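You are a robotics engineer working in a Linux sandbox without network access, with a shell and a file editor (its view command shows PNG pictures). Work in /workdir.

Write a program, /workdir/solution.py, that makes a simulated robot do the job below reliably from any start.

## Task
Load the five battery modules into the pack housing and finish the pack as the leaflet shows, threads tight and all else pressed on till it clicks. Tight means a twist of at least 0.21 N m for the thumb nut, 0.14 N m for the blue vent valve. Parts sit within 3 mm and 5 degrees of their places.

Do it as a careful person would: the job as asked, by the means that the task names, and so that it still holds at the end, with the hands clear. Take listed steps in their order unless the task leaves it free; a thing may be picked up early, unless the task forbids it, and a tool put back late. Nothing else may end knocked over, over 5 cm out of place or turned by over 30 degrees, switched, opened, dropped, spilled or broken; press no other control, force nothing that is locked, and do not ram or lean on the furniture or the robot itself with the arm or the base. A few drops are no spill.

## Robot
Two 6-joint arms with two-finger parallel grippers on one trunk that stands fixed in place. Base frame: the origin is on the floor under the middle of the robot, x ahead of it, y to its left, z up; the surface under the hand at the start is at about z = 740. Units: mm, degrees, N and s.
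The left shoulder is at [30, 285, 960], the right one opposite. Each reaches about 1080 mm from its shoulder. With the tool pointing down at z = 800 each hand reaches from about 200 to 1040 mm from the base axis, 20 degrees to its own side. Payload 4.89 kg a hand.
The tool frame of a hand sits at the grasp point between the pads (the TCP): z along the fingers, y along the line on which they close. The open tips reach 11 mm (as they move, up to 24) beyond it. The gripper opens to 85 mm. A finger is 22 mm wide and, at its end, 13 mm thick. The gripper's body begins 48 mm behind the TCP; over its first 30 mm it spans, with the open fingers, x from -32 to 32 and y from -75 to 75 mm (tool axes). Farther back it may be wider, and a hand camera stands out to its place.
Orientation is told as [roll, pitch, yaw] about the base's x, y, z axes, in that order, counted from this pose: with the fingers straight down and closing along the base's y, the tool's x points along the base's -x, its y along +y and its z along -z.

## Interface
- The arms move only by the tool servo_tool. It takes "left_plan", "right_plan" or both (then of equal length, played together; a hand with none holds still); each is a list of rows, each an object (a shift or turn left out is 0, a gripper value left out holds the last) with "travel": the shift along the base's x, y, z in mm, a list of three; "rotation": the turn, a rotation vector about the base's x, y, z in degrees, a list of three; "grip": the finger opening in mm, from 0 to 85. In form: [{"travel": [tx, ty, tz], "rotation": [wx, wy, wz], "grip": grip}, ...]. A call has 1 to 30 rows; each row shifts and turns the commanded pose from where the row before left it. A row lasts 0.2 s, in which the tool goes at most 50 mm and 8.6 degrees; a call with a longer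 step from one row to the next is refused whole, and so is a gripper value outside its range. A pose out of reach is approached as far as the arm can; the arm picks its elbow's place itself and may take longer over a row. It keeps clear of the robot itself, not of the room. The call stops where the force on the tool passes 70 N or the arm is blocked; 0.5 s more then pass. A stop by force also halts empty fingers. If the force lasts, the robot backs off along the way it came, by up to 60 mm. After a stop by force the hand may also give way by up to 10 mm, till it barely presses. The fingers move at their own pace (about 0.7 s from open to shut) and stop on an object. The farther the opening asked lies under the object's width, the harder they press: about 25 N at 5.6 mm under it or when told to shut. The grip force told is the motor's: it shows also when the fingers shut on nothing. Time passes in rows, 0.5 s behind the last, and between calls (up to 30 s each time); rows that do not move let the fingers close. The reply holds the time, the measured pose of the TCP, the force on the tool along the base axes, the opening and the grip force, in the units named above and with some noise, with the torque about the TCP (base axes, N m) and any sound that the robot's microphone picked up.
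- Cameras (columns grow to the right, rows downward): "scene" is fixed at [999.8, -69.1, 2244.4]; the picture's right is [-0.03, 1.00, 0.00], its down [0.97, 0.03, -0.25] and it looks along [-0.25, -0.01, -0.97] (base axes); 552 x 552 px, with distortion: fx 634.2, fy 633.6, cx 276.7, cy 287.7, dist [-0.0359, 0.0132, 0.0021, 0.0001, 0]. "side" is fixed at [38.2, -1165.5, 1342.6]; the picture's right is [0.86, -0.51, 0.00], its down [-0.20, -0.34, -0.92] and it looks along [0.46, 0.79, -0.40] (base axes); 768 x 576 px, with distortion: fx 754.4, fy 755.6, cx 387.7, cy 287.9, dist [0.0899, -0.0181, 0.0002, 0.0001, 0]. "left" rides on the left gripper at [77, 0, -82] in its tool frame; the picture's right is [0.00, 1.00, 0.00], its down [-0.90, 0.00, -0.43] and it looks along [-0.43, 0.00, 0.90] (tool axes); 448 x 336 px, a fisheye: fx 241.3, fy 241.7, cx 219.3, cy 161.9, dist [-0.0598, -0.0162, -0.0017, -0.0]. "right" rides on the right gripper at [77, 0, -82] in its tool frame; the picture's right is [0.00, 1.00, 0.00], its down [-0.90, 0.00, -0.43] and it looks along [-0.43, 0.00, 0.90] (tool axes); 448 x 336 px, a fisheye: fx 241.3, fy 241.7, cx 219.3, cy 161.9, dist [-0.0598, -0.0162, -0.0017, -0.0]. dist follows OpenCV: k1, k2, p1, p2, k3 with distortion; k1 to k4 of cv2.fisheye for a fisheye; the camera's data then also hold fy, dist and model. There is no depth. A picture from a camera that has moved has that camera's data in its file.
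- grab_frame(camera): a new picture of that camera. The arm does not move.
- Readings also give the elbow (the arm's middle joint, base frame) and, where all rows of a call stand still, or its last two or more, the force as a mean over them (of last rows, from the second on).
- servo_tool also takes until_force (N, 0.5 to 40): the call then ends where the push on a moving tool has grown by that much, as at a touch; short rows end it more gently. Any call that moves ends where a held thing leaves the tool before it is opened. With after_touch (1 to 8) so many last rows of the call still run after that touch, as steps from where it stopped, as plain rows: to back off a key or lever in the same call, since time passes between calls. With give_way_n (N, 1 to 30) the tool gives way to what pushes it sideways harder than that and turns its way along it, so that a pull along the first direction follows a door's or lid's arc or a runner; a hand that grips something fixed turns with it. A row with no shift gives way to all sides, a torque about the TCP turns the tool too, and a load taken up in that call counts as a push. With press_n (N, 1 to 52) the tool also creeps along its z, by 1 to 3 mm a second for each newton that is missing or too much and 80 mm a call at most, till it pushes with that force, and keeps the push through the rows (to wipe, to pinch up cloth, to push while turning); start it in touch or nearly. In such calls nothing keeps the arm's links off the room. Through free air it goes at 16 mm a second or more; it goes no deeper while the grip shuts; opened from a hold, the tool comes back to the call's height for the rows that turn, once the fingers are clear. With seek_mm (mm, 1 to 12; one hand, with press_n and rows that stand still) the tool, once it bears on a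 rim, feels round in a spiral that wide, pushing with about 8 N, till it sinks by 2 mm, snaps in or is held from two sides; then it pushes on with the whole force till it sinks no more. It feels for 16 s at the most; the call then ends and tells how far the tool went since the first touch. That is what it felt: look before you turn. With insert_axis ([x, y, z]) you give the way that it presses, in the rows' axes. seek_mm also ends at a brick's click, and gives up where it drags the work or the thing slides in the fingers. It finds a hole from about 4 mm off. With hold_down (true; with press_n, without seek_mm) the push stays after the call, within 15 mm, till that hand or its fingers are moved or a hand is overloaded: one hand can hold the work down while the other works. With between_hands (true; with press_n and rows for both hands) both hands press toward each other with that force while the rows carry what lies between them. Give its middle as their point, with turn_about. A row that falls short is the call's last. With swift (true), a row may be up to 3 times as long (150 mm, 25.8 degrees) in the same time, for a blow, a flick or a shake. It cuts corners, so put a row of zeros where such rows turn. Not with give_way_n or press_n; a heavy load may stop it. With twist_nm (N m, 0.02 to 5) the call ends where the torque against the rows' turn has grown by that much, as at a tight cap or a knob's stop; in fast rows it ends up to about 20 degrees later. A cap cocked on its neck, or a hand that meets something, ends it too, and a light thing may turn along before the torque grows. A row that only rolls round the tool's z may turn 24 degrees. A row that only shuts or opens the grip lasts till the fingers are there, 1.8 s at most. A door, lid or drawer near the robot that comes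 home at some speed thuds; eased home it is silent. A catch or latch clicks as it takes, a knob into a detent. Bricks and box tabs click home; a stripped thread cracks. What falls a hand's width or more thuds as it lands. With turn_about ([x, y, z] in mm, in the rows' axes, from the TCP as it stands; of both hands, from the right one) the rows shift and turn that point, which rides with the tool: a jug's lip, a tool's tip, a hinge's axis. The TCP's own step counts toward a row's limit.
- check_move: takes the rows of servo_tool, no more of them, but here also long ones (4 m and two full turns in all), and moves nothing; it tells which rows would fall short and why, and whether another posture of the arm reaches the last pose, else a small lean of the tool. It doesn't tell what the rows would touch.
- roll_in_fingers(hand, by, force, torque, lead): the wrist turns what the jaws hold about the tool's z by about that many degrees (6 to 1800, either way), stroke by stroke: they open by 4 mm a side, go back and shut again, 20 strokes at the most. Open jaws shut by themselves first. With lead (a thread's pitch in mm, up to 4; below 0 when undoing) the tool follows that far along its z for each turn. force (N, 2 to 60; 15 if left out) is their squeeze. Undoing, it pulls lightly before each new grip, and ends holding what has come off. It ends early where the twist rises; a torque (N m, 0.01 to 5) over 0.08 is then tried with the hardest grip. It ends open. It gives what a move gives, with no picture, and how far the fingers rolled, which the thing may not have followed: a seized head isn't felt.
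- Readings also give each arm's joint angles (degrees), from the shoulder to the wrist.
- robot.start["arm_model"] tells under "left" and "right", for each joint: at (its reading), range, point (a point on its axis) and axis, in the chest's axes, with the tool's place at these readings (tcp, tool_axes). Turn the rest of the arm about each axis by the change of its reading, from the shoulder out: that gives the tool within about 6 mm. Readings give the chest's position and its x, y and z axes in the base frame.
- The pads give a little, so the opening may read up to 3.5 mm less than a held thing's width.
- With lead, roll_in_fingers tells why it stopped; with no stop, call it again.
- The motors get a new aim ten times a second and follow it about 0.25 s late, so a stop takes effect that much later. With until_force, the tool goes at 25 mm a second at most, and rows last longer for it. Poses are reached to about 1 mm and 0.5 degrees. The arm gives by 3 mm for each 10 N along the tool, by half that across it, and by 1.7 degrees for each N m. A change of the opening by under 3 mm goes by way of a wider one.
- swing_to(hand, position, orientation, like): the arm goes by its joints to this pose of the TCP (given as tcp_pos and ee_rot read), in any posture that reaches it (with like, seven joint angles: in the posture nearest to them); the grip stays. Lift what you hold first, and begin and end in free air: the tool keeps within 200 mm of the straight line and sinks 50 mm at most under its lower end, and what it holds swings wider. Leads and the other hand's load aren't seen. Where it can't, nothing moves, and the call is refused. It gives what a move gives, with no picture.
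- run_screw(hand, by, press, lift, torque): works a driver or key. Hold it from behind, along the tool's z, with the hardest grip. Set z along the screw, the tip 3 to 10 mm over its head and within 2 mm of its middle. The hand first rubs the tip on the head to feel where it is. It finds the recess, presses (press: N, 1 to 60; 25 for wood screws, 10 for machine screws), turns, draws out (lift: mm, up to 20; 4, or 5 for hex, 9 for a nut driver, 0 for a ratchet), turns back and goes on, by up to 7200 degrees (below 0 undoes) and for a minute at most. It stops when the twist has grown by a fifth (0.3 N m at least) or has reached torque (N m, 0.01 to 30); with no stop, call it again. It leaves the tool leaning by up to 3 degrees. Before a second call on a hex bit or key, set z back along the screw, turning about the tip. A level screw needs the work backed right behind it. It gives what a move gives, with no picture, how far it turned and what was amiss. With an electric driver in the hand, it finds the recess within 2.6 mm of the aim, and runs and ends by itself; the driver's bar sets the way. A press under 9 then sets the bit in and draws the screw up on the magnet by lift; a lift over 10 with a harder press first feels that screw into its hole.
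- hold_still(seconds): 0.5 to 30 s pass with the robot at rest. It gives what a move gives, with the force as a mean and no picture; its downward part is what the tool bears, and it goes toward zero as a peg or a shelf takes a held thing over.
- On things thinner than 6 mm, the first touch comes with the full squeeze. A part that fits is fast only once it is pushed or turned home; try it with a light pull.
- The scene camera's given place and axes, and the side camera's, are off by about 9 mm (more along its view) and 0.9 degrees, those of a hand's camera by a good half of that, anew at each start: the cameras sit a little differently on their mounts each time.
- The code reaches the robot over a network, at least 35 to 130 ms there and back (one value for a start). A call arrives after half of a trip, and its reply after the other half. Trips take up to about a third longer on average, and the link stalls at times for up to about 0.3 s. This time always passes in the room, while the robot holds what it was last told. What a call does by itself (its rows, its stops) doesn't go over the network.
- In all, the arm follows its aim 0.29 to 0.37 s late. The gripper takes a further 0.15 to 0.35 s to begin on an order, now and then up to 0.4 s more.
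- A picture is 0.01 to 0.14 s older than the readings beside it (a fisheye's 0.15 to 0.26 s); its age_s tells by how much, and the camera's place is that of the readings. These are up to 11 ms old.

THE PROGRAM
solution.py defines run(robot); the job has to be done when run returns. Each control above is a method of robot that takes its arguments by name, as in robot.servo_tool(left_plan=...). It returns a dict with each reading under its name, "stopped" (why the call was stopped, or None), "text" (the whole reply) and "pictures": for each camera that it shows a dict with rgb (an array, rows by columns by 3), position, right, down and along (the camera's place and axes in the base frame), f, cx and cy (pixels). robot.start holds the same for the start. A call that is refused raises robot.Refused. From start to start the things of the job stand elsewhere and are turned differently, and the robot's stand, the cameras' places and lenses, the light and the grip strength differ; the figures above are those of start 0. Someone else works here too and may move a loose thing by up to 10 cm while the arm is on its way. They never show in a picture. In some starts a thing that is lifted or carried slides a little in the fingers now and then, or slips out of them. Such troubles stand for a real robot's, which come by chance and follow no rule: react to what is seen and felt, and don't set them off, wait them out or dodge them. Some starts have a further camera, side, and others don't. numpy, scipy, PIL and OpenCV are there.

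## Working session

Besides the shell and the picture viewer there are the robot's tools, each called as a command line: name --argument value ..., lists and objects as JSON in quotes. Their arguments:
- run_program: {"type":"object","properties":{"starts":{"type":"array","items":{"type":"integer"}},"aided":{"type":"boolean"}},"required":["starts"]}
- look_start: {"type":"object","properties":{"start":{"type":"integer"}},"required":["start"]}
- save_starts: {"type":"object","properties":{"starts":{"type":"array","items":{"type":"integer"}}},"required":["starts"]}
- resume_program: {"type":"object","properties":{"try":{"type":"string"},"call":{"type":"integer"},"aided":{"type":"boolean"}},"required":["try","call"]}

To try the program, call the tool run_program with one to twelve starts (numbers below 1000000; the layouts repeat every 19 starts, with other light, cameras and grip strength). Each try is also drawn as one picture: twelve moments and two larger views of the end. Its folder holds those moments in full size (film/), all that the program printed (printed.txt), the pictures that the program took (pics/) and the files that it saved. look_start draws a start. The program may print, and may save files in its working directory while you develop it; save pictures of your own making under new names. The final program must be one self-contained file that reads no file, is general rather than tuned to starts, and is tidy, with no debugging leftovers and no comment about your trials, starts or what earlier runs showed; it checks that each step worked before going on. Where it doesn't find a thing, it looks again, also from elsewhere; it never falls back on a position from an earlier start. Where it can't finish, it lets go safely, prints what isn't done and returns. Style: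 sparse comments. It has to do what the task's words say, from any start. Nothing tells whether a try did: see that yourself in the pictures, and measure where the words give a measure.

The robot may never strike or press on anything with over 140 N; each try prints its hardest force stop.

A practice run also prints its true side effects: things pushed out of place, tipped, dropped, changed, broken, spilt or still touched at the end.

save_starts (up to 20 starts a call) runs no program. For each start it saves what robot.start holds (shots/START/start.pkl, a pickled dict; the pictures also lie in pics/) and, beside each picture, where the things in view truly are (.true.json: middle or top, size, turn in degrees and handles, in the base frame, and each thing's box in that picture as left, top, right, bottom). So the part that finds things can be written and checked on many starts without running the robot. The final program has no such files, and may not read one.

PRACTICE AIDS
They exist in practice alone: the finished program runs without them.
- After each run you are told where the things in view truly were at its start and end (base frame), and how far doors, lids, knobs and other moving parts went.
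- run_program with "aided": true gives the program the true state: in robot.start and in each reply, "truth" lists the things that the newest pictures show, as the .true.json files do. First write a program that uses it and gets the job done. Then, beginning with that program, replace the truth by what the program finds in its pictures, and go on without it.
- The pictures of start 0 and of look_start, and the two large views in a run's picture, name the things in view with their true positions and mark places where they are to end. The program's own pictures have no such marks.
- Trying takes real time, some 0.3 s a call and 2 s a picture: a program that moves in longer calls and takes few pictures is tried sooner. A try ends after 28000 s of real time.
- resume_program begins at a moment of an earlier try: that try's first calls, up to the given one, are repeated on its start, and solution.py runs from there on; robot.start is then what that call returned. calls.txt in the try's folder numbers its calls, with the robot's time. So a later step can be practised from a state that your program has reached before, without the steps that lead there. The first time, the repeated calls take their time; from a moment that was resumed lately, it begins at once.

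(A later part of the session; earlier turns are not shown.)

```bash
cd /workdir; sed -n 1,370p src/p4_job.py
```

```text
# ---------------------------------------------------------------- the bench

Grasp = namedtuple('Grasp', 'cost arm part hand room direct')
SPARE = 9            # opening beyond a part's width
HEADROOM = 100       # over the table, on the way
WIND = 158           # the wrist turns this far to either side
GIRTH = 70           # round the middle line of wrist and forearm
RELAY = 30           # cost of setting a part down to grip it anew
TURNING = 60         # cost of turning it upright first

# Places to look from: x, y from the middle toward the hand's own side, height over the table, and pitch.
HOUSING_VIEWS = ((580, 20, 440, 0), (680, 160, 440, 0), (460, 160, 440, 0))
LEAFLET_VIEWS = ((720, 20, 480, -15), (750, 200, 520, -20), (620, 100, 520, -15))
OVERVIEWS = ((720, 30, 340, -8), (760, 340, 340, -8), (500, 340, 340, 0))
CLOSE_VIEWS = [(x, y, 210, 0) for x, y in ((520, 330), (520, 560), (780, 540), (780, 330), (760, 110), (450, 110))]


@cache
def holds(kind):
    """Ways to hold a part, least effort first: whether the work can go on so, and the hand's pose in its frame."""
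    found = [(effort, True, hold) for effort, hold in turning_holds(kind)]
    for shift, side, high, pitch, roll, yaw in product(
            kind.shifts, (0, 1.5, -1.5, 3, -3), (False, True), (0, 15, -15, 25, -25, 35, -35, 45, -45),
            (0, 8, -8, 16, -16) if kind.period else (0,), range(0, 360, 180 if kind.period else 15)):
        plain = not (high or pitch or roll or kind.roll or kind is MODULE and abs(shift) > 25)
        if (side or high) and (pitch or roll) or high and kind.roll or kind is BAR and not plain:
            continue
        effort = (abs(shift) / 8 * (1 + 3 * (kind.upright is MODULE)) + side ** 2 + 8 * high + abs(pitch) / 3
                  + abs(roll) * 1.2 + RELAY * (not plain))
        found.append((effort, plain, hold_at(kind, shift, side, high, roll, pitch, yaw)))
    return sorted(found, key=first)


def hold_at(kind, shift=0, side=0, high=False, roll=0, pitch=0, yaw=0):
    hold = frame(shift, side * bool(kind.period), kind.top + 1 if high else kind.tips + 6, roll, pitch, yaw)
    hold = hold @ frame(0, side * (not kind.period), tip_reach(kind.width) - 6)
    return frame(z=max(0, 2 - lowest_point(hold, kind.width + SPARE))) @ hold


def end_hold(kind, end):
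    """A hold on one end of a long part that leaves the other end to the other hand."""
    return hold_at(kind, end * max(kind.shifts), pitch=-12, yaw=90 + 90 * end)


@cache
def turning_holds(kind):
    """Effort and hold for turning a tipped part: a short one between the pads, a long one from hand to hand."""
    if not kind.roll:
        return []
    if kind.long:
        return [(0, end_hold(kind, end)) for end in (-1, 1)]
    found, middle, change = [], apply(kind.lie, [0, 0, kind.upright.top / 2]), kind.righted[1]
    for yaw, pitch in product((0, 180) if kind.period else (0,), range(-44, 73, 4)):
        hold = frame(*middle, 0, pitch, yaw) @ frame(z=tip_reach(kind.width) - 10)
        for table in (np.eye(4), change) * 3:
            lowest = min(lowest_point(inv(table) @ hold, kind.width + spare) for spare in (0, SPARE))
            hold = frame(*max(0, 1.5 - lowest) * table[:3, 2]) @ hold
        aside, _, depth = apply(inv(hold), middle) + [0, 0, tip_reach(kind.width)]
        if abs(aside) < 7 and depth > 2:
            effort = max(tilt(hold), tilt(inv(change) @ hold)) / 3 - 10 - depth / 2
            found += [(effort, frame(yaw=spin) @ hold) for spin in range(0, 1 if kind.period else 360, 15)]
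    found.sort(key=first)
    return [(effort, hold) for effort, hold in found if effort < found[0][0] + 3.5]


def centred(kind, pose):
    """A part's pose in the hand's frame once the pads have shut on it."""
    x, _, z, _, _, yaw = numbers(pose)
    axis = pose[:3, 2]
    lean = frame(x, 0, z, pitch=np.degrees(np.arctan2(axis[0], axis[2])))
    return lean @ frame(yaw=180 * round(yaw / 180) * bool(kind.period))


def way_up(hand):
    """The way that leads up between the pads' planes, per mm of height."""
    closing = hand[:3, 1]
    return np.r_[(UP[:3] - closing[2] * closing) / (1 - closing[2] ** 2), 0, 0, 0]


@dataclass
class Load:
    """A part in the fingers: its pose in the hand's frame, as it is and as the camera showed it."""
    kind: Kind
    pose: np.ndarray
    origin: np.ndarray
    width: float
    seen: Fit = None


class Bench:
    """What is known of the table, and how the hands move over it."""

    def __init__(self, robot):
        self.robot = robot
        self.arms = [Arm(robot, name) for name in SIDES]
        self.todo, self.slack, self.fixed, self.loose = list(JOB), [NUT, VALVE], [], []
        self.upset, self.blanks, self.misses = set(), [], np.zeros((0, 4, 4))
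        self.table, self.middle, self.housing, self.leaflet, self.stand = TABLE, 0, None, None, None
        self.leaflet_points, self.tabletop, self.spots = np.full((1, 3), 1e4), None, None

    def park(self, arm):
        home = frame(290, 540 * arm.side, self.table + 320)
        if norm(arm.aim[:3] - home[:3, 3]) > 10:
            self.travel(arm, home)

    def clear_hands(self):
        for arm in self.arms:
            self.park(arm)

    def can_look(self, arm, hand):
        return arm.reaches(hand) and self.room(arm, hand, 85, self.leaflet_points) > 15

    def views_from(self, places):
        """Yields a picture from each place, first with the hand that is already out."""
        for arm, (x, y, height, pitch) in product(sorted(self.arms, key=lambda arm: -arm.aim[0]), places):
            hand = frame(x, self.middle + y * arm.side, self.table + height, pitch=pitch)
            if self.can_look(arm, hand):
                self.visit(arm, hand, 85)
                yield arm.look()

    def locate(self, kind, find, places):
        for view in self.views_from(places):
            score, pose = find(view, self.table)
            log('LOCATE', kind.name, score, numbers(pose))
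            if score > .7:
                return pose
        raise Trouble(f"the {kind.name} wasn't found")

    def locate_leaflet(self):
        self.leaflet = Part(LEAFLET, self.locate(LEAFLET, find_leaflet, LEAFLET_VIEWS))
        self.leaflet_points = apply(self.leaflet.pose, np.mgrid[0:302:21j, -214:214:30j, 4:5].reshape(3, -1).T)

    def locate_housing(self):
        """Measures the housing from many sides, which also calibrates the cameras."""
        for attempt in range(3):
            guess, views = self.locate(HOUSING, find_housing, HOUSING_VIEWS[attempt:]), []
            for arm in sorted(self.arms, key=lambda arm: -arm.aim[0]):
                for y, distance, roll, pitch, yaw in ((60, 250, 0, 0, 70), (0, 230, 0, 25, 0), (40, 250, 0, -15, 0),
                                                      (0, 240, -22, 10, 0), (-40, 220, 0, 0, -10),
                                                      (0, 230, 0, 0, -100), (60, 240, 0, 0, -170)):
                    hand = arm.facing(apply(guess, [24, y * arm.side, 30]), distance,
                                      roll * arm.side, pitch, yaw * arm.side)
                    if self.can_look(arm, hand):
                        self.visit(arm, hand, 85)
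                        views.append(arm.look())
            housing, corrections, qualities = calibrate(views, guess)
            log('CAL', numbers(housing), np.array(qualities))
            good = Counter(view.camera for view, quality in zip(views, qualities) if quality > .6)
            if all(good[arm.name] >= 4 for arm in self.arms):
                for arm in self.arms:
                    arm.correction = corrections[arm.name]
                self.housing, self.middle, self.table = housing, housing[1, 3], housing[2, 3]
                self.fixed.append(Part(HOUSING_SOLID, housing))
                return
        raise Trouble("the housing wasn't measured")

    def get_bearings(self):
        self.locate_leaflet()
        self.locate_housing()
        self.locate_leaflet()
        views = list(self.views_from(OVERVIEWS))
        self.tabletop = np.max([Plan(view, self.table).tabletop for view in views], 0)
        self.spots = np.argwhere(cv2.erode(self.tabletop, disc_kernel(40))[::10, ::10]) * 10 * Plan.CELL + Plan.CORNER
        for view in views:
            self.refresh(view)
        self.search(BAR)
        bar = max((part for part in self.loose if part.kind is BAR), key=lambda part: part.trust)
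        self.stand = Part(STAND, frame(*bar.xy, self.table, yaw=heading(bar.pose)))

    def refresh(self, view):
        """Brings the list of loose parts up to date with a picture and returns those measured in it."""
        plan = Plan(view, self.table)
        plan.tabletop |= self.tabletop
        for part in [self.leaflet, *self.fixed]:
            plan.cover(part)
        kept, shown = [], []
        for part in self.loose:
            open_, bare = plan.shares(part)
            if (part.kind.upright not in self.upset and open_ > (.75 if part.kind is BAR else .6)
                    and view.visible(part.points).mean() > .9):
                shown.append(part)
            elif bare < max(.3, .5 * open_):
                kept.append(part)
        for part in kept:
            plan.cover(part)
        wanted = Counter(step.kind for step in self.todo)
        for kind in self.upset & (wanted - Counter(part.kind.upright for part in kept)).keys():
            for part in plan.strays(kind, shown):
                if all(norm(part.xy - blank) > 15 for blank in self.blanks):
                    kept.append(part)
                    plan.cover(part)
        found = plan.find_parts([kind for kind in wanted if kind not in self.upset])
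        for part in shown:
            if np.subtract(*plan.shares(part)) > .4:
                kept.append(Part(part.kind, part.pose, .9 * part.trust))
        self.loose = kept + found
        return found

    def inspect(self, part):
        """Looks at a part from all sides and notes how it rests, or that it isn't there."""
        def viewpoints(arm):
            azimuth, hands = arm.posture(frame(*part.xy, self.table))[1], {}
            for back, turn in product((0, 25, 50, 80), range(-150, 151, 60)):
                hand = self.aloft(frame(*part.xy - [back, 0], self.table, yaw=azimuth + turn))
                if self.can_look(arm, hand):
                    hands.setdefault(turn, (back, hand))
            merit = sum(200 - back for back, _ in hands.values()) - norm(arm.aim[:2] - part.xy) / 50
            return merit, arm, [hands[turn][1] for turn in sorted(hands, reverse=bool(arm.turn > 0))]

        _, arm, hands = max(map(viewpoints, self.arms), key=first)
        views = []
        for hand in hands:
            self.visit(arm, hand, 85)
            views.append(arm.look())
            arm.trim()
        self.loose.remove(part)
        others = [self.leaflet, *self.fixed, *(other for other in self.loose if other.trust != STRAY)]
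        seen = identify(views, part, others, self.table) if views else None
        log('INSPECT', part.kind.name, part.trust, part.xy, len(views), seen and (seen.kind.roll, round(seen.trust, 2), numbers(seen.pose).round(1).tolist()))
        if seen:
            self.loose.append(seen)
        else:
            self.blanks.append(part.xy)
        return seen

    def search(self, kind):
        """Looks for a part from high up, then from close by."""
        views = chain(self.views_from(OVERVIEWS), self.views_from(CLOSE_VIEWS))
        while not any(part.kind.upright is kind and part.trust > .3 for part in self.loose):
            view = next(views, None)
            if not view:
                self.blanks = []
                raise Trouble(f"no {kind.name} was found")
            self.refresh(view)

    def obstacles(self, but=None):
        return np.vstack([self.leaflet_points] + [part.points for part in self.fixed + self.loose if part is not but])

    def room(self, arm, hand, opening, points):
        links, near = arm.posture(hand)[3], points[cdist(points, hand[None, :3, 3])[:, 0] < 330]
        gap = min(cdist(points, links).min(), links[:, 2].min() - self.table)
        return min(gap - GIRTH, clearance(hand, opening, near))

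    def aloft(self, hand, load=None):
        """The pose over hand at which all that it carries passes over everything."""
        wrist = apply(hand, [0, 0, WRIST])[2] - WRIST_OFFSET * norm(hand[:2, 2]) - GIRTH
        lowest = min(lowest_point(hand, 0), wrist)
        if load:
            lowest = min(lowest, apply(hand @ load.pose, load.kind.points)[:, 2].min())
        return frame(z=max(0, self.table + HEADROOM - lowest)) @ hand

    def travel(self, arm, hand, grip=None):
        """Goes up, over to the place above hand, and round the leaflet where that is in the way."""
        leaflet = cKDTree(self.leaflet_points)

        def room(at):
            pose = frame(*at)
            gap = self.room(arm, pose, 85, self.leaflet_points)
            if arm.held:
                gap = min(gap, leaflet.query(apply(pose @ arm.held.pose, arm.held.kind.points[::3]))[0].min())
            return gap if arm.posture(pose)[0] < 813 else -99

        def back(at):
            return np.r_[min(at[0] - 60, self.leaflet_points[:, 0].min() - 170), at[1:]]

        start = np.r_[self.aloft(frame(*arm.aim), arm.held)[:3, 3], arm.aim[3:]]
        end = arm.unwound(self.aloft(hand, arm.held))
        least = min(20, room(start) - 2, room(end) - 2)
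        for way in ([start, end], [start, back(start), end], [start, back(end), end],
                    [start, back(start), back(end), end]):
            if all(room(at) > least for a, b in zip(way, way[1:]) for at in np.linspace(a, b, 25)):
                break
        else:
            raise Trouble('there is no clear way')
        if start[2] > arm.aim[2] + 1:
            arm.go(start, pace=25 if arm.held else 45)
        for at in way[1:]:
            arm.go(at, grip=grip)

    def visit(self, arm, hand, grip=None):
        for other in self.arms:
            if other is not arm:
                self.park(other)
        self.travel(arm, hand, grip)

    def seat(self, step):
        return self.housing @ frame(step.x, step.y, step.z, yaw=step.yaw)

    def placing(self, arm, step, load):
        """The best pose of the hand with the load in its seat, or None."""
        seat, options = self.seat(step), []
        points = self.obstacles()
        points = points[norm(points[:, :2] - seat[:2, 3], axis=1) < 200]
        for yaw in np.arange(0, 360, step.kind.period or 30):
            hand = seat @ frame(yaw=yaw) @ inv(load.pose)
            if arm.reaches(hand) and arm.reaches(self.aloft(hand, load)):
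                room = clearance(frame(z=step.release) @ hand, step.kind.width + 6, points)
                turn = abs(arm.unwound(hand)[5] - arm.aim[5]) if arm.held else 0
                swing = abs(wrap(heading(seat) + yaw - heading(load.origin)))
                if room > (.5 if arm.held else 2) and (step.kind is not BAR or swing < 90):
                    options.append((2 * max(0, 8 - room) + turn / 90, hand))
        return min(options, key=first)[1] if options else None

    def room_for(self, arm, part, hold, points):
        """The gap that the hand keeps on its way down to a hold; below 0 if it can't get there."""
        hand = part.pose @ hold
        if not (arm.reaches(hand) and arm.reaches(self.aloft(hand, Load(part.kind, inv(hold), None, 0)))):
            return -1
        near = points[norm(points[:, :2] - part.xy, axis=1) < 150]
        sweep = [near - rise * way_up(hand)[:3] for rise in (15, 30) if tilt(hold) > 1]
        return self.room(arm, hand, part.kind.width + SPARE, np.vstack([points, *sweep]))

    def best_grasp(self, step):
        """The cheapest grasp on any part of the step's kind."""
        self.search(step.kind)
        best, direct = None, {}
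        for part in sorted(self.loose, key=lambda part: norm(part.xy - self.arms[0].aim[:2])):
            kind = part.kind
            if kind.upright is not step.kind or part.trust <= .3:
                continue
            points = self.obstacles(but=part)
            handicap = 60 * max(0, .55 - part.trust) + TURNING * bool(kind.roll)
            for (effort, plain, hold), arm in product(holds(kind), self.arms):
                if best and effort + handicap > best.cost:
                    break
                room = self.room_for(arm, part, hold, points)
                if room < .7:
                    continue
                hand, load = part.pose @ hold, Load(kind, centred(kind, inv(hold)), part.pose, kind.width)
                key = arm, kind, *numbers(load.pose).round()
                if plain and key not in direct:
                    direct[key] = bool(kind.roll) or self.placing(arm, step, load) is not None
                way = arm.unwound(hand) - arm.aim
                there = norm(way[:2]) < 12 and norm(way[3:]) < 8
                missed = sum(norm(off[:3, 3]) < 5 and norm(off[:3, :3]) < .3 for off in self.misses - hand)
                cost = (effort + handicap + 60 / (1 + min(room, 12)) + RELAY * (plain and not direct[key])
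                        + 6 * (not there) + norm(way[:2]) / 200 + abs(way[5]) / 90 + 20 * missed)
                if not best or cost < best.cost:
                    best = Grasp(cost, arm, part, hand, room, plain and direct[key])
        if not best:
            self.loose = [part for part in self.loose if part.kind.upright is not step.kind]
            raise Trouble(f'there is no way to grip the {step.kind.name}')
        return best

    def free_spot(self, arm):
        """The pose of the hand that sets its load down where a hand can take it straight on, else where it was."""
        load, seat, points = arm.held, self.seat(self.todo[0]), self.obstacles()
        placers = [other for other in self.arms if other.reaches(frame(*seat[:2, 3], self.table + 150))]
        flat = cKDTree(points[:, :2])
        spots = self.spots[flat.query(self.spots)[0] > load.kind.width / 2 + 25]
        local = apply(inv(self.housing), np.c_[spots, np.zeros(len(spots))])
        spots = spots[(abs(local[:, 0] - 24) > 112) | (abs(local[:, 1]) > 225)]
        behind = apply(inv(self.leaflet.pose), np.c_[spots, np.full(len(spots), self.table)])
        spots = spots[(behind[:, 2] > 0) | (abs(behind[:, 1]) > 260)]

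        def handy(part):
            if part.kind.roll:
                return any(self.room_for(arm, part, hold, points) > 8 for _, hold in turning_holds(part.kind)[:24])
            return any(other.reaches(frame(*part.xy, self.table + 170)) for other in placers)

        spots = sorted(spots, key=lambda xy: norm(xy - arm.aim[:2]) + norm(xy - seat[:2, 3]))
        for spot in spots if load.kind is not BAR else ():
            for yaw in sorted(range(0, 360, 30), key=lambda yaw: abs(wrap(yaw))):
                part = Part(load.kind, frame(*spot, self.table, yaw=arm.aim[5] - heading(inv(load.pose)) + yaw))
                hand = part.pose @ inv(load.pose)
                if (arm.reaches(hand) and arm.reaches(self.aloft(hand, load))
                        and flat.query(part.points[:, :2])[0].min() > 25
                        and self.room(arm, hand, load.width + SPARE, points) > 8 and handy(part)):
```

```bash
cd /workdir; sed -n 370,720p src/p4_job.py; cat src/dev_tail.py; cat final.sh build.sh
```

```text
                        and self.room(arm, hand, load.width + SPARE, points) > 8 and handy(part)):
                    return hand
        return load.origin @ inv(load.pose)

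    def meeting(self, giver, hold):
        """Poses of the giving and the taking hand in the air, hold being the taker's in the load's frame."""
        load, taker = giver.held, next(arm for arm in self.arms if arm is not giver)
        lean = numbers(inv(load.kind.righted[1]))[3] / 2
        options = []
        for x, y, yaw in product((480, 560, 640), (-200, -100, 0, 100, 200), range(0, 360, 15)):
            part = frame(x, y, self.table + 190, lean, 0, yaw)
            hands = {giver: part @ inv(load.pose), taker: part @ hold}
            if all(arm.reaches(at) and self.room(arm, at, 85, self.leaflet_points) > 30
                   for arm, hand in hands.items() for at in (hand, hand @ frame(z=70))):
                apart = sum((arm.side * arm.posture(hand)[3][:3, 1]).min() for arm, hand in hands.items())
                options.append((apart - norm(part[:2, 3] - giver.aim[:2]) / 10, hands[giver], hands[taker]))
        if not options:
            raise Trouble('the hands find no place to meet')
        return taker, *max(options, key=first)[1:]


# ---------------------------------------------------------------- the work

class Assembler(Bench):

    def see_load(self, arm, guess):
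        """The load's pose in the hand's frame as its camera shows it."""
        view = arm.look()
        found = fit([view], arm.held.kind, view.hand @ guess, (3, .5, 1.5, .3, 3, .3), (8, 5, 3, 2, 2), view.hand)
        pose = inv(view.hand) @ found.pose
        points = arm.held.kind.points[view.visible(apply(found.pose, arm.held.kind.points))]
        moved = norm(view.project(apply(found.pose, points)) - view.project(apply(view.hand @ guess, points)), axis=1)
        return found._replace(pose=pose), moved.mean() if len(moved) else np.inf

    def viewpoint(self, grasp, manner):
        """Where to look at a part from: 0 as it will be gripped, 1 with the hand upright, 2 from straight above."""
        arm, part, yaw = grasp.arm, grasp.part, heading(grasp.hand)
        if part.kind is BAR:
            return arm.facing(part.pose[:3, 3], 250, 0, 0, wrap(heading(part.pose) + 90, 180))
        for turn in (0, 180, 45, -45, 90, -90) if manner else ():
            hand = frame(*part.xy, self.table + 124, yaw=yaw + turn) @ frame(77 * (manner - 1))
            if self.can_look(arm, hand):
                return hand
        return self.aloft(grasp.hand)

    def approach(self, step):
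        """Brings a hand over a part and returns the grasp that its last look confirms."""
        grasp, manner = self.best_grasp(step), 0
        for _ in range(7):
            arm, planned = grasp.arm, self.viewpoint(grasp, manner)
            self.visit(arm, planned, 85)
            found = self.refresh(arm.look())
            arm.trim()
            grasp = self.best_grasp(step)
            change = arm.unwound(self.viewpoint(grasp, manner)) - arm.unwound(planned)
            if grasp.arm is arm and norm(change[:2]) < 25 and norm(change[3:]) < 20:
                if grasp.part in found:
                    return grasp
                grasp.part.trust *= .85
                grasp, manner = self.best_grasp(step), (manner + 2) % 3
        raise Trouble(f"the {step.kind.name} wasn't seen from close by")

    def examine(self, step):
        """Returns a grasp on a part that may have tipped, once it has been seen from all sides."""
        part = seen = None
        for _ in range(12):
            self.search(step.kind)
            strays = [part for part in self.loose if part.kind is step.kind and part.trust == STRAY]
            grasp = None if strays else self.best_grasp(step)
            if grasp and grasp.part is seen and norm(seen.xy - part.xy) < 15 + seen.kind.length / 8:
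                return grasp
            part = grasp.part if grasp else strays[0]
            seen = self.inspect(part)
        raise Trouble(f"the {step.kind.name} wasn't made out")

    def pick(self, step):
        """Takes up a part; returns the arm and whether the work can go on in this hold."""
        _, arm, part, hand, room, direct = self.examine(step) if step.kind in self.upset else self.approach(step)
        kind, goal = part.kind, arm.unwound(hand)
        self.visit(arm, hand)
        arm.grip(kind.width + SPARE)
        if room < 5 or tilt(hand) > 1:
            arm.line_up(goal + 45 * way_up(hand))
        if arm.go(goal, pace=5, rest=1, until_force=5):
            self.misses = np.r_[self.misses, [hand]]
            arm.sync()
            arm.go(arm.aim + 30 * way_up(hand))
            raise Trouble(f'the fingers met something over the {kind.name}')
        arm.grip(kind.width - 12)
        arm.rest(2)
        load = arm.held = Load(kind, centred(kind, inv(arm.pose) @ part.pose), part.pose, kind.width)
        load.seen, moved = self.see_load(arm, load.pose)
        log('GRIP', kind.name, kind.roll, direct, numbers(load.pose), 'seen', numbers(inv(load.pose) @ load.seen.pose), load.seen.quality, moved)
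        if not arm.grips(kind.width) or direct and (moved > 6 or load.seen.quality < (.1 if kind.roll else .3)):
            arm.held = None
            arm.grip(max(arm.opening, kind.width) + SPARE)
            raise Trouble(f"the {kind.name} wasn't where it had been seen")
        self.loose.remove(part)
        return arm, direct

    def check_load(self, arm):
        """Looks at the load, against another background if need be."""
        load = arm.held
        for rise, least in ((0, .5), (35, .4), (35, .25)):
            arm.go_level(arm.aim[2] + rise)
            seen, moved = self.see_load(arm, load.seen.pose)
            log('LOAD', load.kind.name, numbers(inv(load.seen.pose) @ seen.pose), seen.quality, load.seen.quality, moved)
            if not arm.grips(load.width):
                raise Trouble(f'the {load.kind.name} slipped out')
            if moved < 2.5 and seen.quality > least * load.seen.quality:
                return
        raise Trouble(f'the {load.kind.name} slid in the fingers')

    def let_go(self, arm, spare=6):
        arm.go_level(arm.measured[2])
        arm.grip(arm.opening + spare)
        arm.held = None

    def set_down(self, arm):
        """Sets the load down by feel, elsewhere if it meets something on the way."""
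        load, force = arm.held, 6 if arm.held.kind.upright in (MODULE, BAR) else 4
        for tries_left in (2, 1, 0):
            hand = self.free_spot(arm)
            self.visit(arm, hand)
            goal = arm.unwound(hand)
            if not arm.go(goal + 14 * UP, pace=5, rest=1, until_force=force):
                arm.go(goal - 8 * UP, pace=2.5, until_force=force)
                break
            if tries_left:
                self.spots = self.spots[norm(self.spots - (hand @ load.pose)[:2, 3], axis=1) > 70]
        self.let_go(arm, SPARE + 4)
        self.loose.append(Part(load.kind, hand @ load.pose, .6))

    def turn_over(self, arm):
        """Makes a tipped load ready to be set down one turn nearer to upright; returns the arm that has it then."""
        load = arm.held
        kind, change = load.kind.righted
        if not kind.long:
            arm.held = Load(kind, load.pose @ change, load.origin @ change, load.width)
            return arm
        hold = end_hold(kind, -np.sign(inv(load.pose)[0, 3]))
        taker, giving, taking = self.meeting(arm, change @ hold)
        self.visit(arm, giving)
        self.travel(taker, taking @ frame(z=70), kind.width + 22)
        taking = arm.pose @ load.pose @ change @ hold
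        for distance in (60, 50):
            taker.go(taker.unwound(taking @ frame(z=distance)), rest=2)
            taker.trim()
        met = taker.go(taker.unwound(taking), pace=5, rest=1, until_force=6)
        if not met:
            taker.grip(kind.width - 12)
        leaver = arm if not met and taker.grips(kind.width) else taker
        if leaver is arm:
            arm.held, taker.held = None, Load(kind, inv(hold), load.origin, kind.width)
        leaver.grip(kind.width + 22)
        leaver.sync()
        leaver.go(leaver.unwound(leaver.pose @ frame(z=70)), pace=15)
        self.park(leaver)
        if leaver is taker:
            raise Trouble(f"the {kind.name} didn't pass from hand to hand")
        return taker

    def enter(self, arm, step, goal):
        """Feels the part into its seat. Where it catches, the sideways force tells the way; else it tries about."""
        over, along = goal + (step.entry - step.z) * UP, frame(*goal)[:2, 0]
        free, offset, depth = arm.line_up(over + 3 * UP), np.zeros(6), 5.5 if step.kind is MODULE else 3.5
        for blind in (0, -1.2, 1.2, -2.2, 2.2, 0, -3.2, 3.2, 0, 0):
            arm.go(over + offset - depth * UP, pace=1.5, rest=4)
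            change = arm.wrench - free
            log('PROBE', step.kind.name, offset[:2], arm.measured - over, change)
            if change[2] < step.drag and norm(change[3:5]) < .06 * step.drag and self.lower(arm, step, goal):
                return
            sideways = norm(change[:2])
            offset[:2] = offset[:2] + .7 * change[:2] / sideways if sideways > 1.5 else blind * along
            arm.go_level(over[2] + 3)
            arm.go(over + offset + 2.5 * UP, rest=1)
        raise Trouble(f"the {step.kind.name} doesn't go into its seat")

    def lower(self, arm, step, goal):
        """Tells whether the part goes in far enough to be let go."""
        level = goal[2] + step.release
        for _ in range(3):
            arm.go_level(level - (.5 if step.release else 2.5), pace=2.5, rest=2, until_force=2 * step.drag + 3)
            log('LOWER', step.kind.name, arm.measured[2] - level)
            if arm.measured[2] < level + 2.5:
                return True
        return not step.release and arm.measured[2] < level + 6

    def press(self, arm, step, height=0):
        """Presses on the part's top with the shut fingers; returns how far it stands over its place."""
        top = np.r_[apply(self.seat(step), [0, 0, step.kind.top + tip_reach(0)]), 0, 0, arm.aim[5]]
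        arm.go_level(top[2] + 22, pace=15)
        arm.grip(0)
        arm.go(top + (10 + height) * UP, pace=10)
        for force in (step.press,) if step.twist else (step.press, 1.8 * step.press):
            arm.go(top - (3 + force / 2.2) * UP, pace=2.5, rest=2, until_force=force)
            height = arm.measured[2] - top[2]
            log('PRESS', step.kind.name, height, arm.wrench[2])
            if height < 1.3 and (arm.clicked or step.kind in (MODULE, BAR)):
                break
        arm.go_level(top[2] + 22, pace=15)
        return height

    def straddle(self, arm, step, height):
        """Lowers the open fingers round a threaded part that stands so far over its place."""
        goal = apply(self.seat(step), [0, 0, height + step.kind.tips + tip_reach(step.kind.width)])
        arm.grip(step.kind.width + 8)
        if arm.go(np.r_[goal, 0, 0, arm.aim[5]], pace=5, until_force=6):
            raise Trouble(f'the fingers met something by the {step.kind.name}')

    def wind_back(self, arm, step):
        arm.grip(step.kind.width + 8)
        arm.go(np.r_[self.seat(step)[:2, 3], arm.aim[2], 0, 0, arm.aim[5]])
        arm.twirl(WIND - arm.turn, rest=1)
        arm.grip(step.kind.width - 12)
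        if not arm.grips(step.kind.width):
            raise Trouble(f'the {step.kind.name} left its thread')

    def run_down(self, arm, step):
        """Turns a part down its thread till it is about to bear; returns how far it stands over its place."""
        height = step.release
        for gap in (1.2, -.1, -.1, -.1):
            self.straddle(arm, step, height)
            angle = (height - gap) / THREAD_PITCH * 360
            while angle > 10:
                self.wind_back(arm, step)
                stroke = min(angle, 2 * WIND)
                angle = 0 if arm.twirl(-stroke, THREAD_PITCH * stroke / 360, twist_nm=.12) else angle - stroke
            self.let_go(arm)
            height = self.press(arm, step, height)
            if height < .35 or height > step.release + 2:
                break
        return height

    def tighten(self, step):
        """Turns on in small steps till the twist at the wrist is well over what is asked, or the pads slip there."""
        above = self.seat(step) @ frame(z=60)
        arm = min(self.arms, key=lambda arm: (not arm.reaches(self.aloft(above)),
                                              norm(arm.aim[:2] - above[:2, 3])))
        if norm(arm.aim[:2] - above[:2, 3]) > 10:
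            self.visit(arm, above)
        self.straddle(arm, step, 0)
        self.wind_back(arm, step)
        twists = []
        for _ in range(80):
            if arm.turn < 20 - WIND:
                self.wind_back(arm, step)
            if not twists or len(twists) > 1 and max(twists[-2:]) < .05 and max(twists) < .9 * step.twist:
                twists = []
                if not arm.twirl(-WIND - arm.turn, twist_nm=.09):
                    continue
            arm.twirl(-3.5)
            twists.append(arm.wrench[5])
            firm = len(twists) > 1 and min(twists[-2:]) > 1.33 * step.twist or twists[-1] > 2 * step.twist
            slipping = len(twists) > 14 and max(twists[-12:]) < max(twists[:-12]) + .02
            if firm or slipping and sorted(twists)[-2] > 1.1 * step.twist:
                break
        else:
            raise Trouble(f"the {step.kind.name} doesn't get tight")
        log('TIGHT', step.kind.name, np.array(twists))
        arm.sync()
        self.let_go(arm)
        if abs(self.press(arm, step)) > 1.8:
            raise Trouble(f"the {step.kind.name} is tight before its seat")

    def fetch(self, step):
        """Takes a part upright and in a hold that suits its seat; returns the arm and its pose at the seat."""
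        for _ in range(8):
            arm, direct = self.pick(step)
            if direct and arm.held.kind.roll:
                arm = self.turn_over(arm)
            elif direct and (hand := self.placing(arm, step, arm.held)) is not None:
                return arm, hand
            self.set_down(arm)
        raise Trouble(f"the {step.kind.name} can't be brought to its seat")

    def install(self, step):
        arm, hand = self.fetch(step)
        goal = arm.unwound(hand)
        self.visit(arm, hand)
        self.check_load(arm)
        arm.clicked = False
        self.enter(arm, step, goal)
        load, held_at = arm.held, arm.measured
        self.let_go(arm)
        height = self.run_down(arm, step) if step.twist else self.press(arm, step)
        if height > 1.8:
            arm.grip(step.kind.width + SPARE)
            arm.go(held_at + 22 * UP)
            arm.go(held_at, pace=4, until_force=5)
            arm.grip(step.kind.width - 12)
            arm.held = load
        if abs(height) > 1.8:
            raise Trouble(f"the {step.kind.name} doesn't sit in its place")

    def recover(self):
        """Empties the hands safely."""
        for arm in self.arms:
            if arm.held:
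                arm.rest(2)
                if arm.grips(arm.held.width):
                    self.set_down(arm)
                else:
                    log('DROP', arm.held.kind.name, numbers(arm.pose @ arm.held.pose))
                    self.upset.add(arm.held.kind.upright)
                    arm.held, self.blanks = None, []
                    self.travel(arm, arm.pose, 85)
                    arm.look()
                    for view in self.views_from(OVERVIEWS):
                        self.refresh(view)
            elif arm.opening > 3 and arm.read('grasp_force') > 5:
                self.let_go(arm)

    def insist(self, action, step):
        for _ in range(9):
            try:
                self.recover()
                return action(step)
            except Trouble as trouble:
                print(f'Trying again: {trouble}.')
                log('TROUBLE', trouble)
                self.upset.add(step.kind)
        raise Trouble(f'the {step.kind.name} failed too often')

    def work(self):
        self.get_bearings()
        for kind, steps in groupby(JOB, lambda step: step.kind):
            steps = list(steps)
            for step in steps:
                self.insist(self.install, step)
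                self.fixed.append(Part(kind, self.seat(step)))
                self.todo.remove(step)
            if kind is BAR:
                self.fixed.append(self.stand)
            # One nut tightened alone would lever the bar's other end up, so all are run down first.
            if steps[0].twist:
                for step in steps[::-1] + steps[1:]:
                    self.insist(self.tighten, step)
                self.slack.remove(kind)


def run(robot):
    assembler = Assembler(robot)
    for action in (assembler.work, assembler.recover, assembler.clear_hands):
        try:
            action()
        except (Trouble, robot.Refused) as trouble:
            print(f'Giving up: {trouble}.')
    left = [f'fit {count} x {name}' for name, count in Counter(step.kind.name for step in assembler.todo).items()]
    left += [f'tighten each {kind.name}' for kind in assembler.slack]
    print('Not done: ' + ', '.join(left) + '.' if left else 'The pack is done.')


import pickle, time, traceback
LOG = open('log.txt', 'w')
def log(*a):
    print(*[np.round(x, 2).tolist() if isinstance(x, (np.ndarray, float, np.floating)) else x for x in a], file=LOG, flush=True)
class Recorder:
    def __init__(s, robot):
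        s.r, s.start, s.Refused, s.n, s.last, s.calls = robot, robot.start, robot.Refused, 0, robot.start, 0
    def __getattr__(s, name):
        def call(**k):
            o = getattr(s.r, name)(**k); s.calls += 1
            if name == 'grab_frame':
                p = dict(o['pictures'][k['camera']]); p['camera'] = k['camera']; p['truth'] = o.get('truth')
                p['rgb'] = cv2.imencode('.png', np.asarray(p['rgb']))[1]
                p.update({key: v for key, v in s.last.items() if key.startswith(('left_', 'right_'))})
                pickle.dump(p, open(f'v{s.n:03d}.pkl', 'wb')); log(f'   #{s.calls} view {s.n}', k['camera']); s.n += 1
                return o
            s.last = o; h = 'left' if 'left_plan' in k or k.get('hand') == 'left' else 'right'
            ex = [l[:110] for l in o['text'].split('\n') if not l.startswith(('t:', 'left_', 'right_', 'chest', 'left joints', 'right joints', 'stops so far'))]
            f = lambda key: ' '.join(str(x) for x in o[f'{h}_{key}'])
            log(f'   #{s.calls} {o["t"]}', h[0], len(k.get(h + '_plan', [])), f('tcp_pos'), 'R', f('ee_rot'), 'F', f('force'), 'M', f('moment'), 'g', o[h + '_grip_width'], o[h + '_grasp_force'], ' | '.join(ex))
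            return o
        return call
_run = run
def run(robot):
    t = time.time()
    try: _run(Recorder(robot))
    except Exception: print(traceback.format_exc()[-1500:])
    print('real', round(time.time() - t), 'cpu', round(time.process_time()))
#!/bin/sh
cd /workdir; cat src/p[0-9]*.py | grep -v "^ *log(" | grep -v "^ *arm.look()$" > ${1:-solution.py}; python dev/lint.py ${1:-solution.py}; wc -l ${1:-solution.py}
#!/bin/sh
cd /workdir; cat src/p[0-9]*.py src/dev_tail.py > solution.py; python -m pyflakes solution.py 2>/dev/null; python -c "import ast;ast.parse(open('solution.py').read())"; wc -l solution.py
```

```bash
cd /workdir; grep -n -E "TIGHT|TROUBLE|DROP" runs/030_start52/log.txt | cut -c1-400; echo; grep -n -E "TROUBLE|DROP|LOAD module|GRIP module" runs/030_start49/log.txt | cut -c1-250; echo; grep -n -E "TROUBLE|DROP|LOAD module|GRIP module" runs/030_start50/log.txt | cut -c1-250
```

```text
597:TROUBLE the thumb nut doesn't get tight
621:TIGHT thumb nut [0.24, 0.1, 0.21, 0.25, 0.26, 0.24, 0.24, 0.26, 0.26, 0.22, 0.28, 0.27, 0.29, 0.28]
642:TIGHT thumb nut [0.14, 0.01, 0.39, 0.48]
663:TIGHT thumb nut [0.25, 0.27, 0.29, 0.33]
1024:TIGHT vent valve [0.19, 0.22]
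1059:TROUBLE the controller slid in the fingers

91:GRIP module 0 True [-0.64, 0.0, -44.84, 0.0, 0.1, 0.0] seen [-0.09, 0.36, -1.35, -0.07, 0.74, -0.06] 0.98 1.44
98:LOAD module [0.18, 0.06, -0.15, -0.02, 0.14, 0.07] 0.77 0.98 0.54
127:GRIP module 0 True [0.9, 0.0, -46.34, 0.0, -0.3, 180.0] seen [-0.25, -0.17, -1.26, 0.04, 0.37, -0.02] 0.82 1.31
133:LOAD module [6.23, -0.15, 0.25, 0.02, -4.96, 0.06] 0.47 0.82 4.92
137:LOAD module [-0.69, -0.03, -1.29, 0.02, 1.71, 0.08] 0.6 0.82 2.6
141:LOAD module [-0.71, -0.32, -0.71, 0.02, 1.91, 0.03] 0.48 0.82 2.72
142:TROUBLE the module slid in the fingers
176:GRIP module 0 True [0.62, 0.0, -44.44, 0.0, 0.0, 0.0] seen [0.38, 0.34, -1.23, -0.08, 0.33, -0.02] 0.94 1.18
182:LOAD module [0.06, 0.05, -0.33, -0.07, 0.25, 0.03] 0.73 0.94 0.41
226:GRIP module 0 True [-0.23, 0.0, -45.24, 0.0, -0.2, 180.0] seen [-0.25, -0.25, -1.32, 0.01, 0.42, -0.04] 0.87 1.5
232:LOAD module [-1.18, -0.07, -1.44, 0.05, 2.74, 0.02] 0.47 0.87 3.71
236:LOAD module [-0.6, 0.07, -1.23, 0.02, 2.16, 0.14] 0.65 0.87 3.43
240:LOAD module [-0.5, 0.07, -0.98, -0.01, 2.11, 0.14] 0.68 0.87 3.39
241:TROUBLE the module slid in the fingers
275:GRIP module 0 True [0.42, 0.0, -44.64, 0.0, -0.1, -180.0] seen [-0.47, -0.19, -0.6, 0.03, 0.49, -0.01] 0.84 0.79
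281:LOAD module [-1.14, -0.21, 0.75, 0.05, 1.56, -0.05] 0.58 0.84 1.18
326:GRIP module 0 True [0.08, 0.0, -44.44, 0.0, 0.1, 0.0] seen [0.55, 0.34, -1.45, -0.05, 0.69, -0.04] 0.89 1.82
332:LOAD module [0.25, -0.04, -0.01, -0.03, -0.11, 0.02] 0.68 0.89 0.36
419:TROUBLE the module doesn't go into its seat
454:GRIP module 0 True [0.46, 0.0, -45.13, 0.0, 0.3, -180.0] seen [-0.26, -0.2, -0.75, 0.03, 0.2, 0.04] 0.82 0.73
461:LOAD module [4.77, -0.08, -0.18, 0.03, -3.72, 0.08] 0.47 0.82 4.58
465:LOAD module [-0.34, -0.19, -1.43, 0.05, 1.14, 0.03] 0.56 0.82 2.55
469:LOAD module [-0.42, -0.09, -1.47, 0.06, 1.21, 0.01] 0.55 0.82 2.49
517:GRIP module 0 True [0.5, 0.0, -44.54, 0.0, -0.2, 180.0] seen [-0.74, -0.22, -1.35, -0.0, 0.25, 0.09] 0.85 0.75
523:LOAD module [-1.62, 0.19, -1.77, -0.0, 3.07, 0.11] 0.47 0.85 4.3
527:LOAD module [0.03, -0.48, 0.34, 0.08, 2.04, -0.06] 0.37 0.85 3.93
531:LOAD module [-0.64, 0.01, -1.3, 0.03, 2.16, 0.06] 0.53 0.85 3.75
532:TROUBLE the module slid in the fingers
566:GRIP module 0 True [0.32, 0.0, -44.84, 0.0, -0.1, 180.0] seen [-0.77, -0.29, -0.79, 0.02, 0.45, 0.01] 0.87 0.88
572:LOAD module [-1.44, 0.11, -0.13, -0.0, 1.48, 0.02] 0.6 0.87 1.12
640:TROUBLE the thumb nut wasn't where it had been seen

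87:GRIP module 0 True [-0.23, 0.0, -44.07, 0.0, 0.2, 0.0] seen [0.43, 0.35, -1.58, -0.1, 0.61, 0.01] 0.98 1.35
93:LOAD module [0.24, -0.0, -0.07, -0.07, -0.26, 0.08] 0.81 0.98 0.24
121:GRIP module 0 True [-0.18, 0.0, -44.07, 0.0, 0.3, 0.0] seen [0.19, 0.26, -1.65, -0.05, 0.45, -0.03] 0.89 1.1
124:TROUBLE stopped in row 1 (left hand): the held thing left the tool; the commanded pose is now the measured one
126:DROP module [563.59, -269.19, 840.83, 0.0, 0.2, -85.0]
194:GRIP module 0 True [-0.34, 0.0, -44.97, 0.0, -0.2, 0.0] seen [0.68, 0.25, -1.31, -0.1, 0.23, -0.03] 0.94 1.21
200:LOAD module [0.43, -0.23, -2.14, 0.05, -1.32, 0.03] 0.48 0.94 3.41
204:LOAD module [0.52, 0.01, -2.94, 0.03, -1.1, -0.01] 0.58 0.94 3.67
208:LOAD module [0.22, -0.03, -3.74, 0.02, -0.49, 0.0] 0.97 0.94 4.08
209:TROUBLE the module slid in the fingers
262:GRIP module 0 True [0.33, 0.0, -44.87, 0.0, 0.1, -180.0] seen [-0.49, -0.06, -1.45, -0.01, 0.58, 0.1] 0.84 1.52
268:LOAD module [-0.01, -0.1, 0.05, 0.03, -0.02, 0.09] 0.52 0.84 0.2
313:GRIP module 0 True [-0.43, 0.0, -44.47, 0.0, -0.1, 180.0] seen [-1.1, -0.22, -1.38, -0.01, 0.49, 0.03] 0.85 0.78
319:LOAD module [0.81, -0.01, 0.38, 0.04, -0.71, 0.01] 0.48 0.85 0.54
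364:GRIP module 0 True [0.73, 0.0, -45.08, 0.0, 0.4, 0.0] seen [0.17, 0.27, -1.45, -0.09, 0.59, -0.07] 1.0 1.25
370:LOAD module [0.57, -0.05, -2.12, -0.01, -1.11, 0.06] 0.61 1.0 2.93
374:LOAD module [0.2, -0.08, -2.8, -0.04, -0.48, 0.03] 0.79 1.0 3.33
378:LOAD module [0.07, -0.05, -3.33, -0.04, -0.18, 0.05] 1.0 1.0 3.66
379:TROUBLE the module slid in the fingers
413:GRIP module 0 True [-0.81, 0.0, -44.27, 0.0, 0.2, 0.0] seen [0.27, 0.25, -1.37, -0.04, 0.71, -0.07] 1.0 1.36
419:LOAD module [0.09, -0.02, -0.27, -0.07, -0.07, 0.01] 0.69 1.0 0.26
464:GRIP module 0 True [0.14, 0.0, -44.57, 0.0, 0.2, 180.0] seen [-0.94, -0.25, -1.29, 0.02, 0.55, 0.07] 0.87 0.87
470:LOAD module [-2.26, 0.31, -1.24, -0.03, 4.53, 0.15] 0.5 0.87 5.36
474:LOAD module [-0.29, 0.42, -0.5, 0.01, 2.8, 0.16] 0.34 0.87 4.73
478:LOAD module [-0.26, 0.17, -0.78, 0.01, 2.58, 0.11] 0.45 0.87 4.49
479:TROUBLE the module slid in the fingers
513:GRIP module 0 True [0.37, 0.0, -44.88, 0.0, -0.1, 180.0] seen [-1.38, -0.24, -0.57, 0.02, 0.99, 0.05] 0.79 1.01
519:LOAD module [-0.84, 0.7, 0.1, -0.0, 0.82, 0.09] 0.44 0.79 1.8
688:TROUBLE stopped in row 7 (left hand): the held thing left the tool; the commanded pose is now the measured one
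690:DROP thumb nut [721.39, 207.24, 840.93, 0.3, 0.0, -119.9]
```

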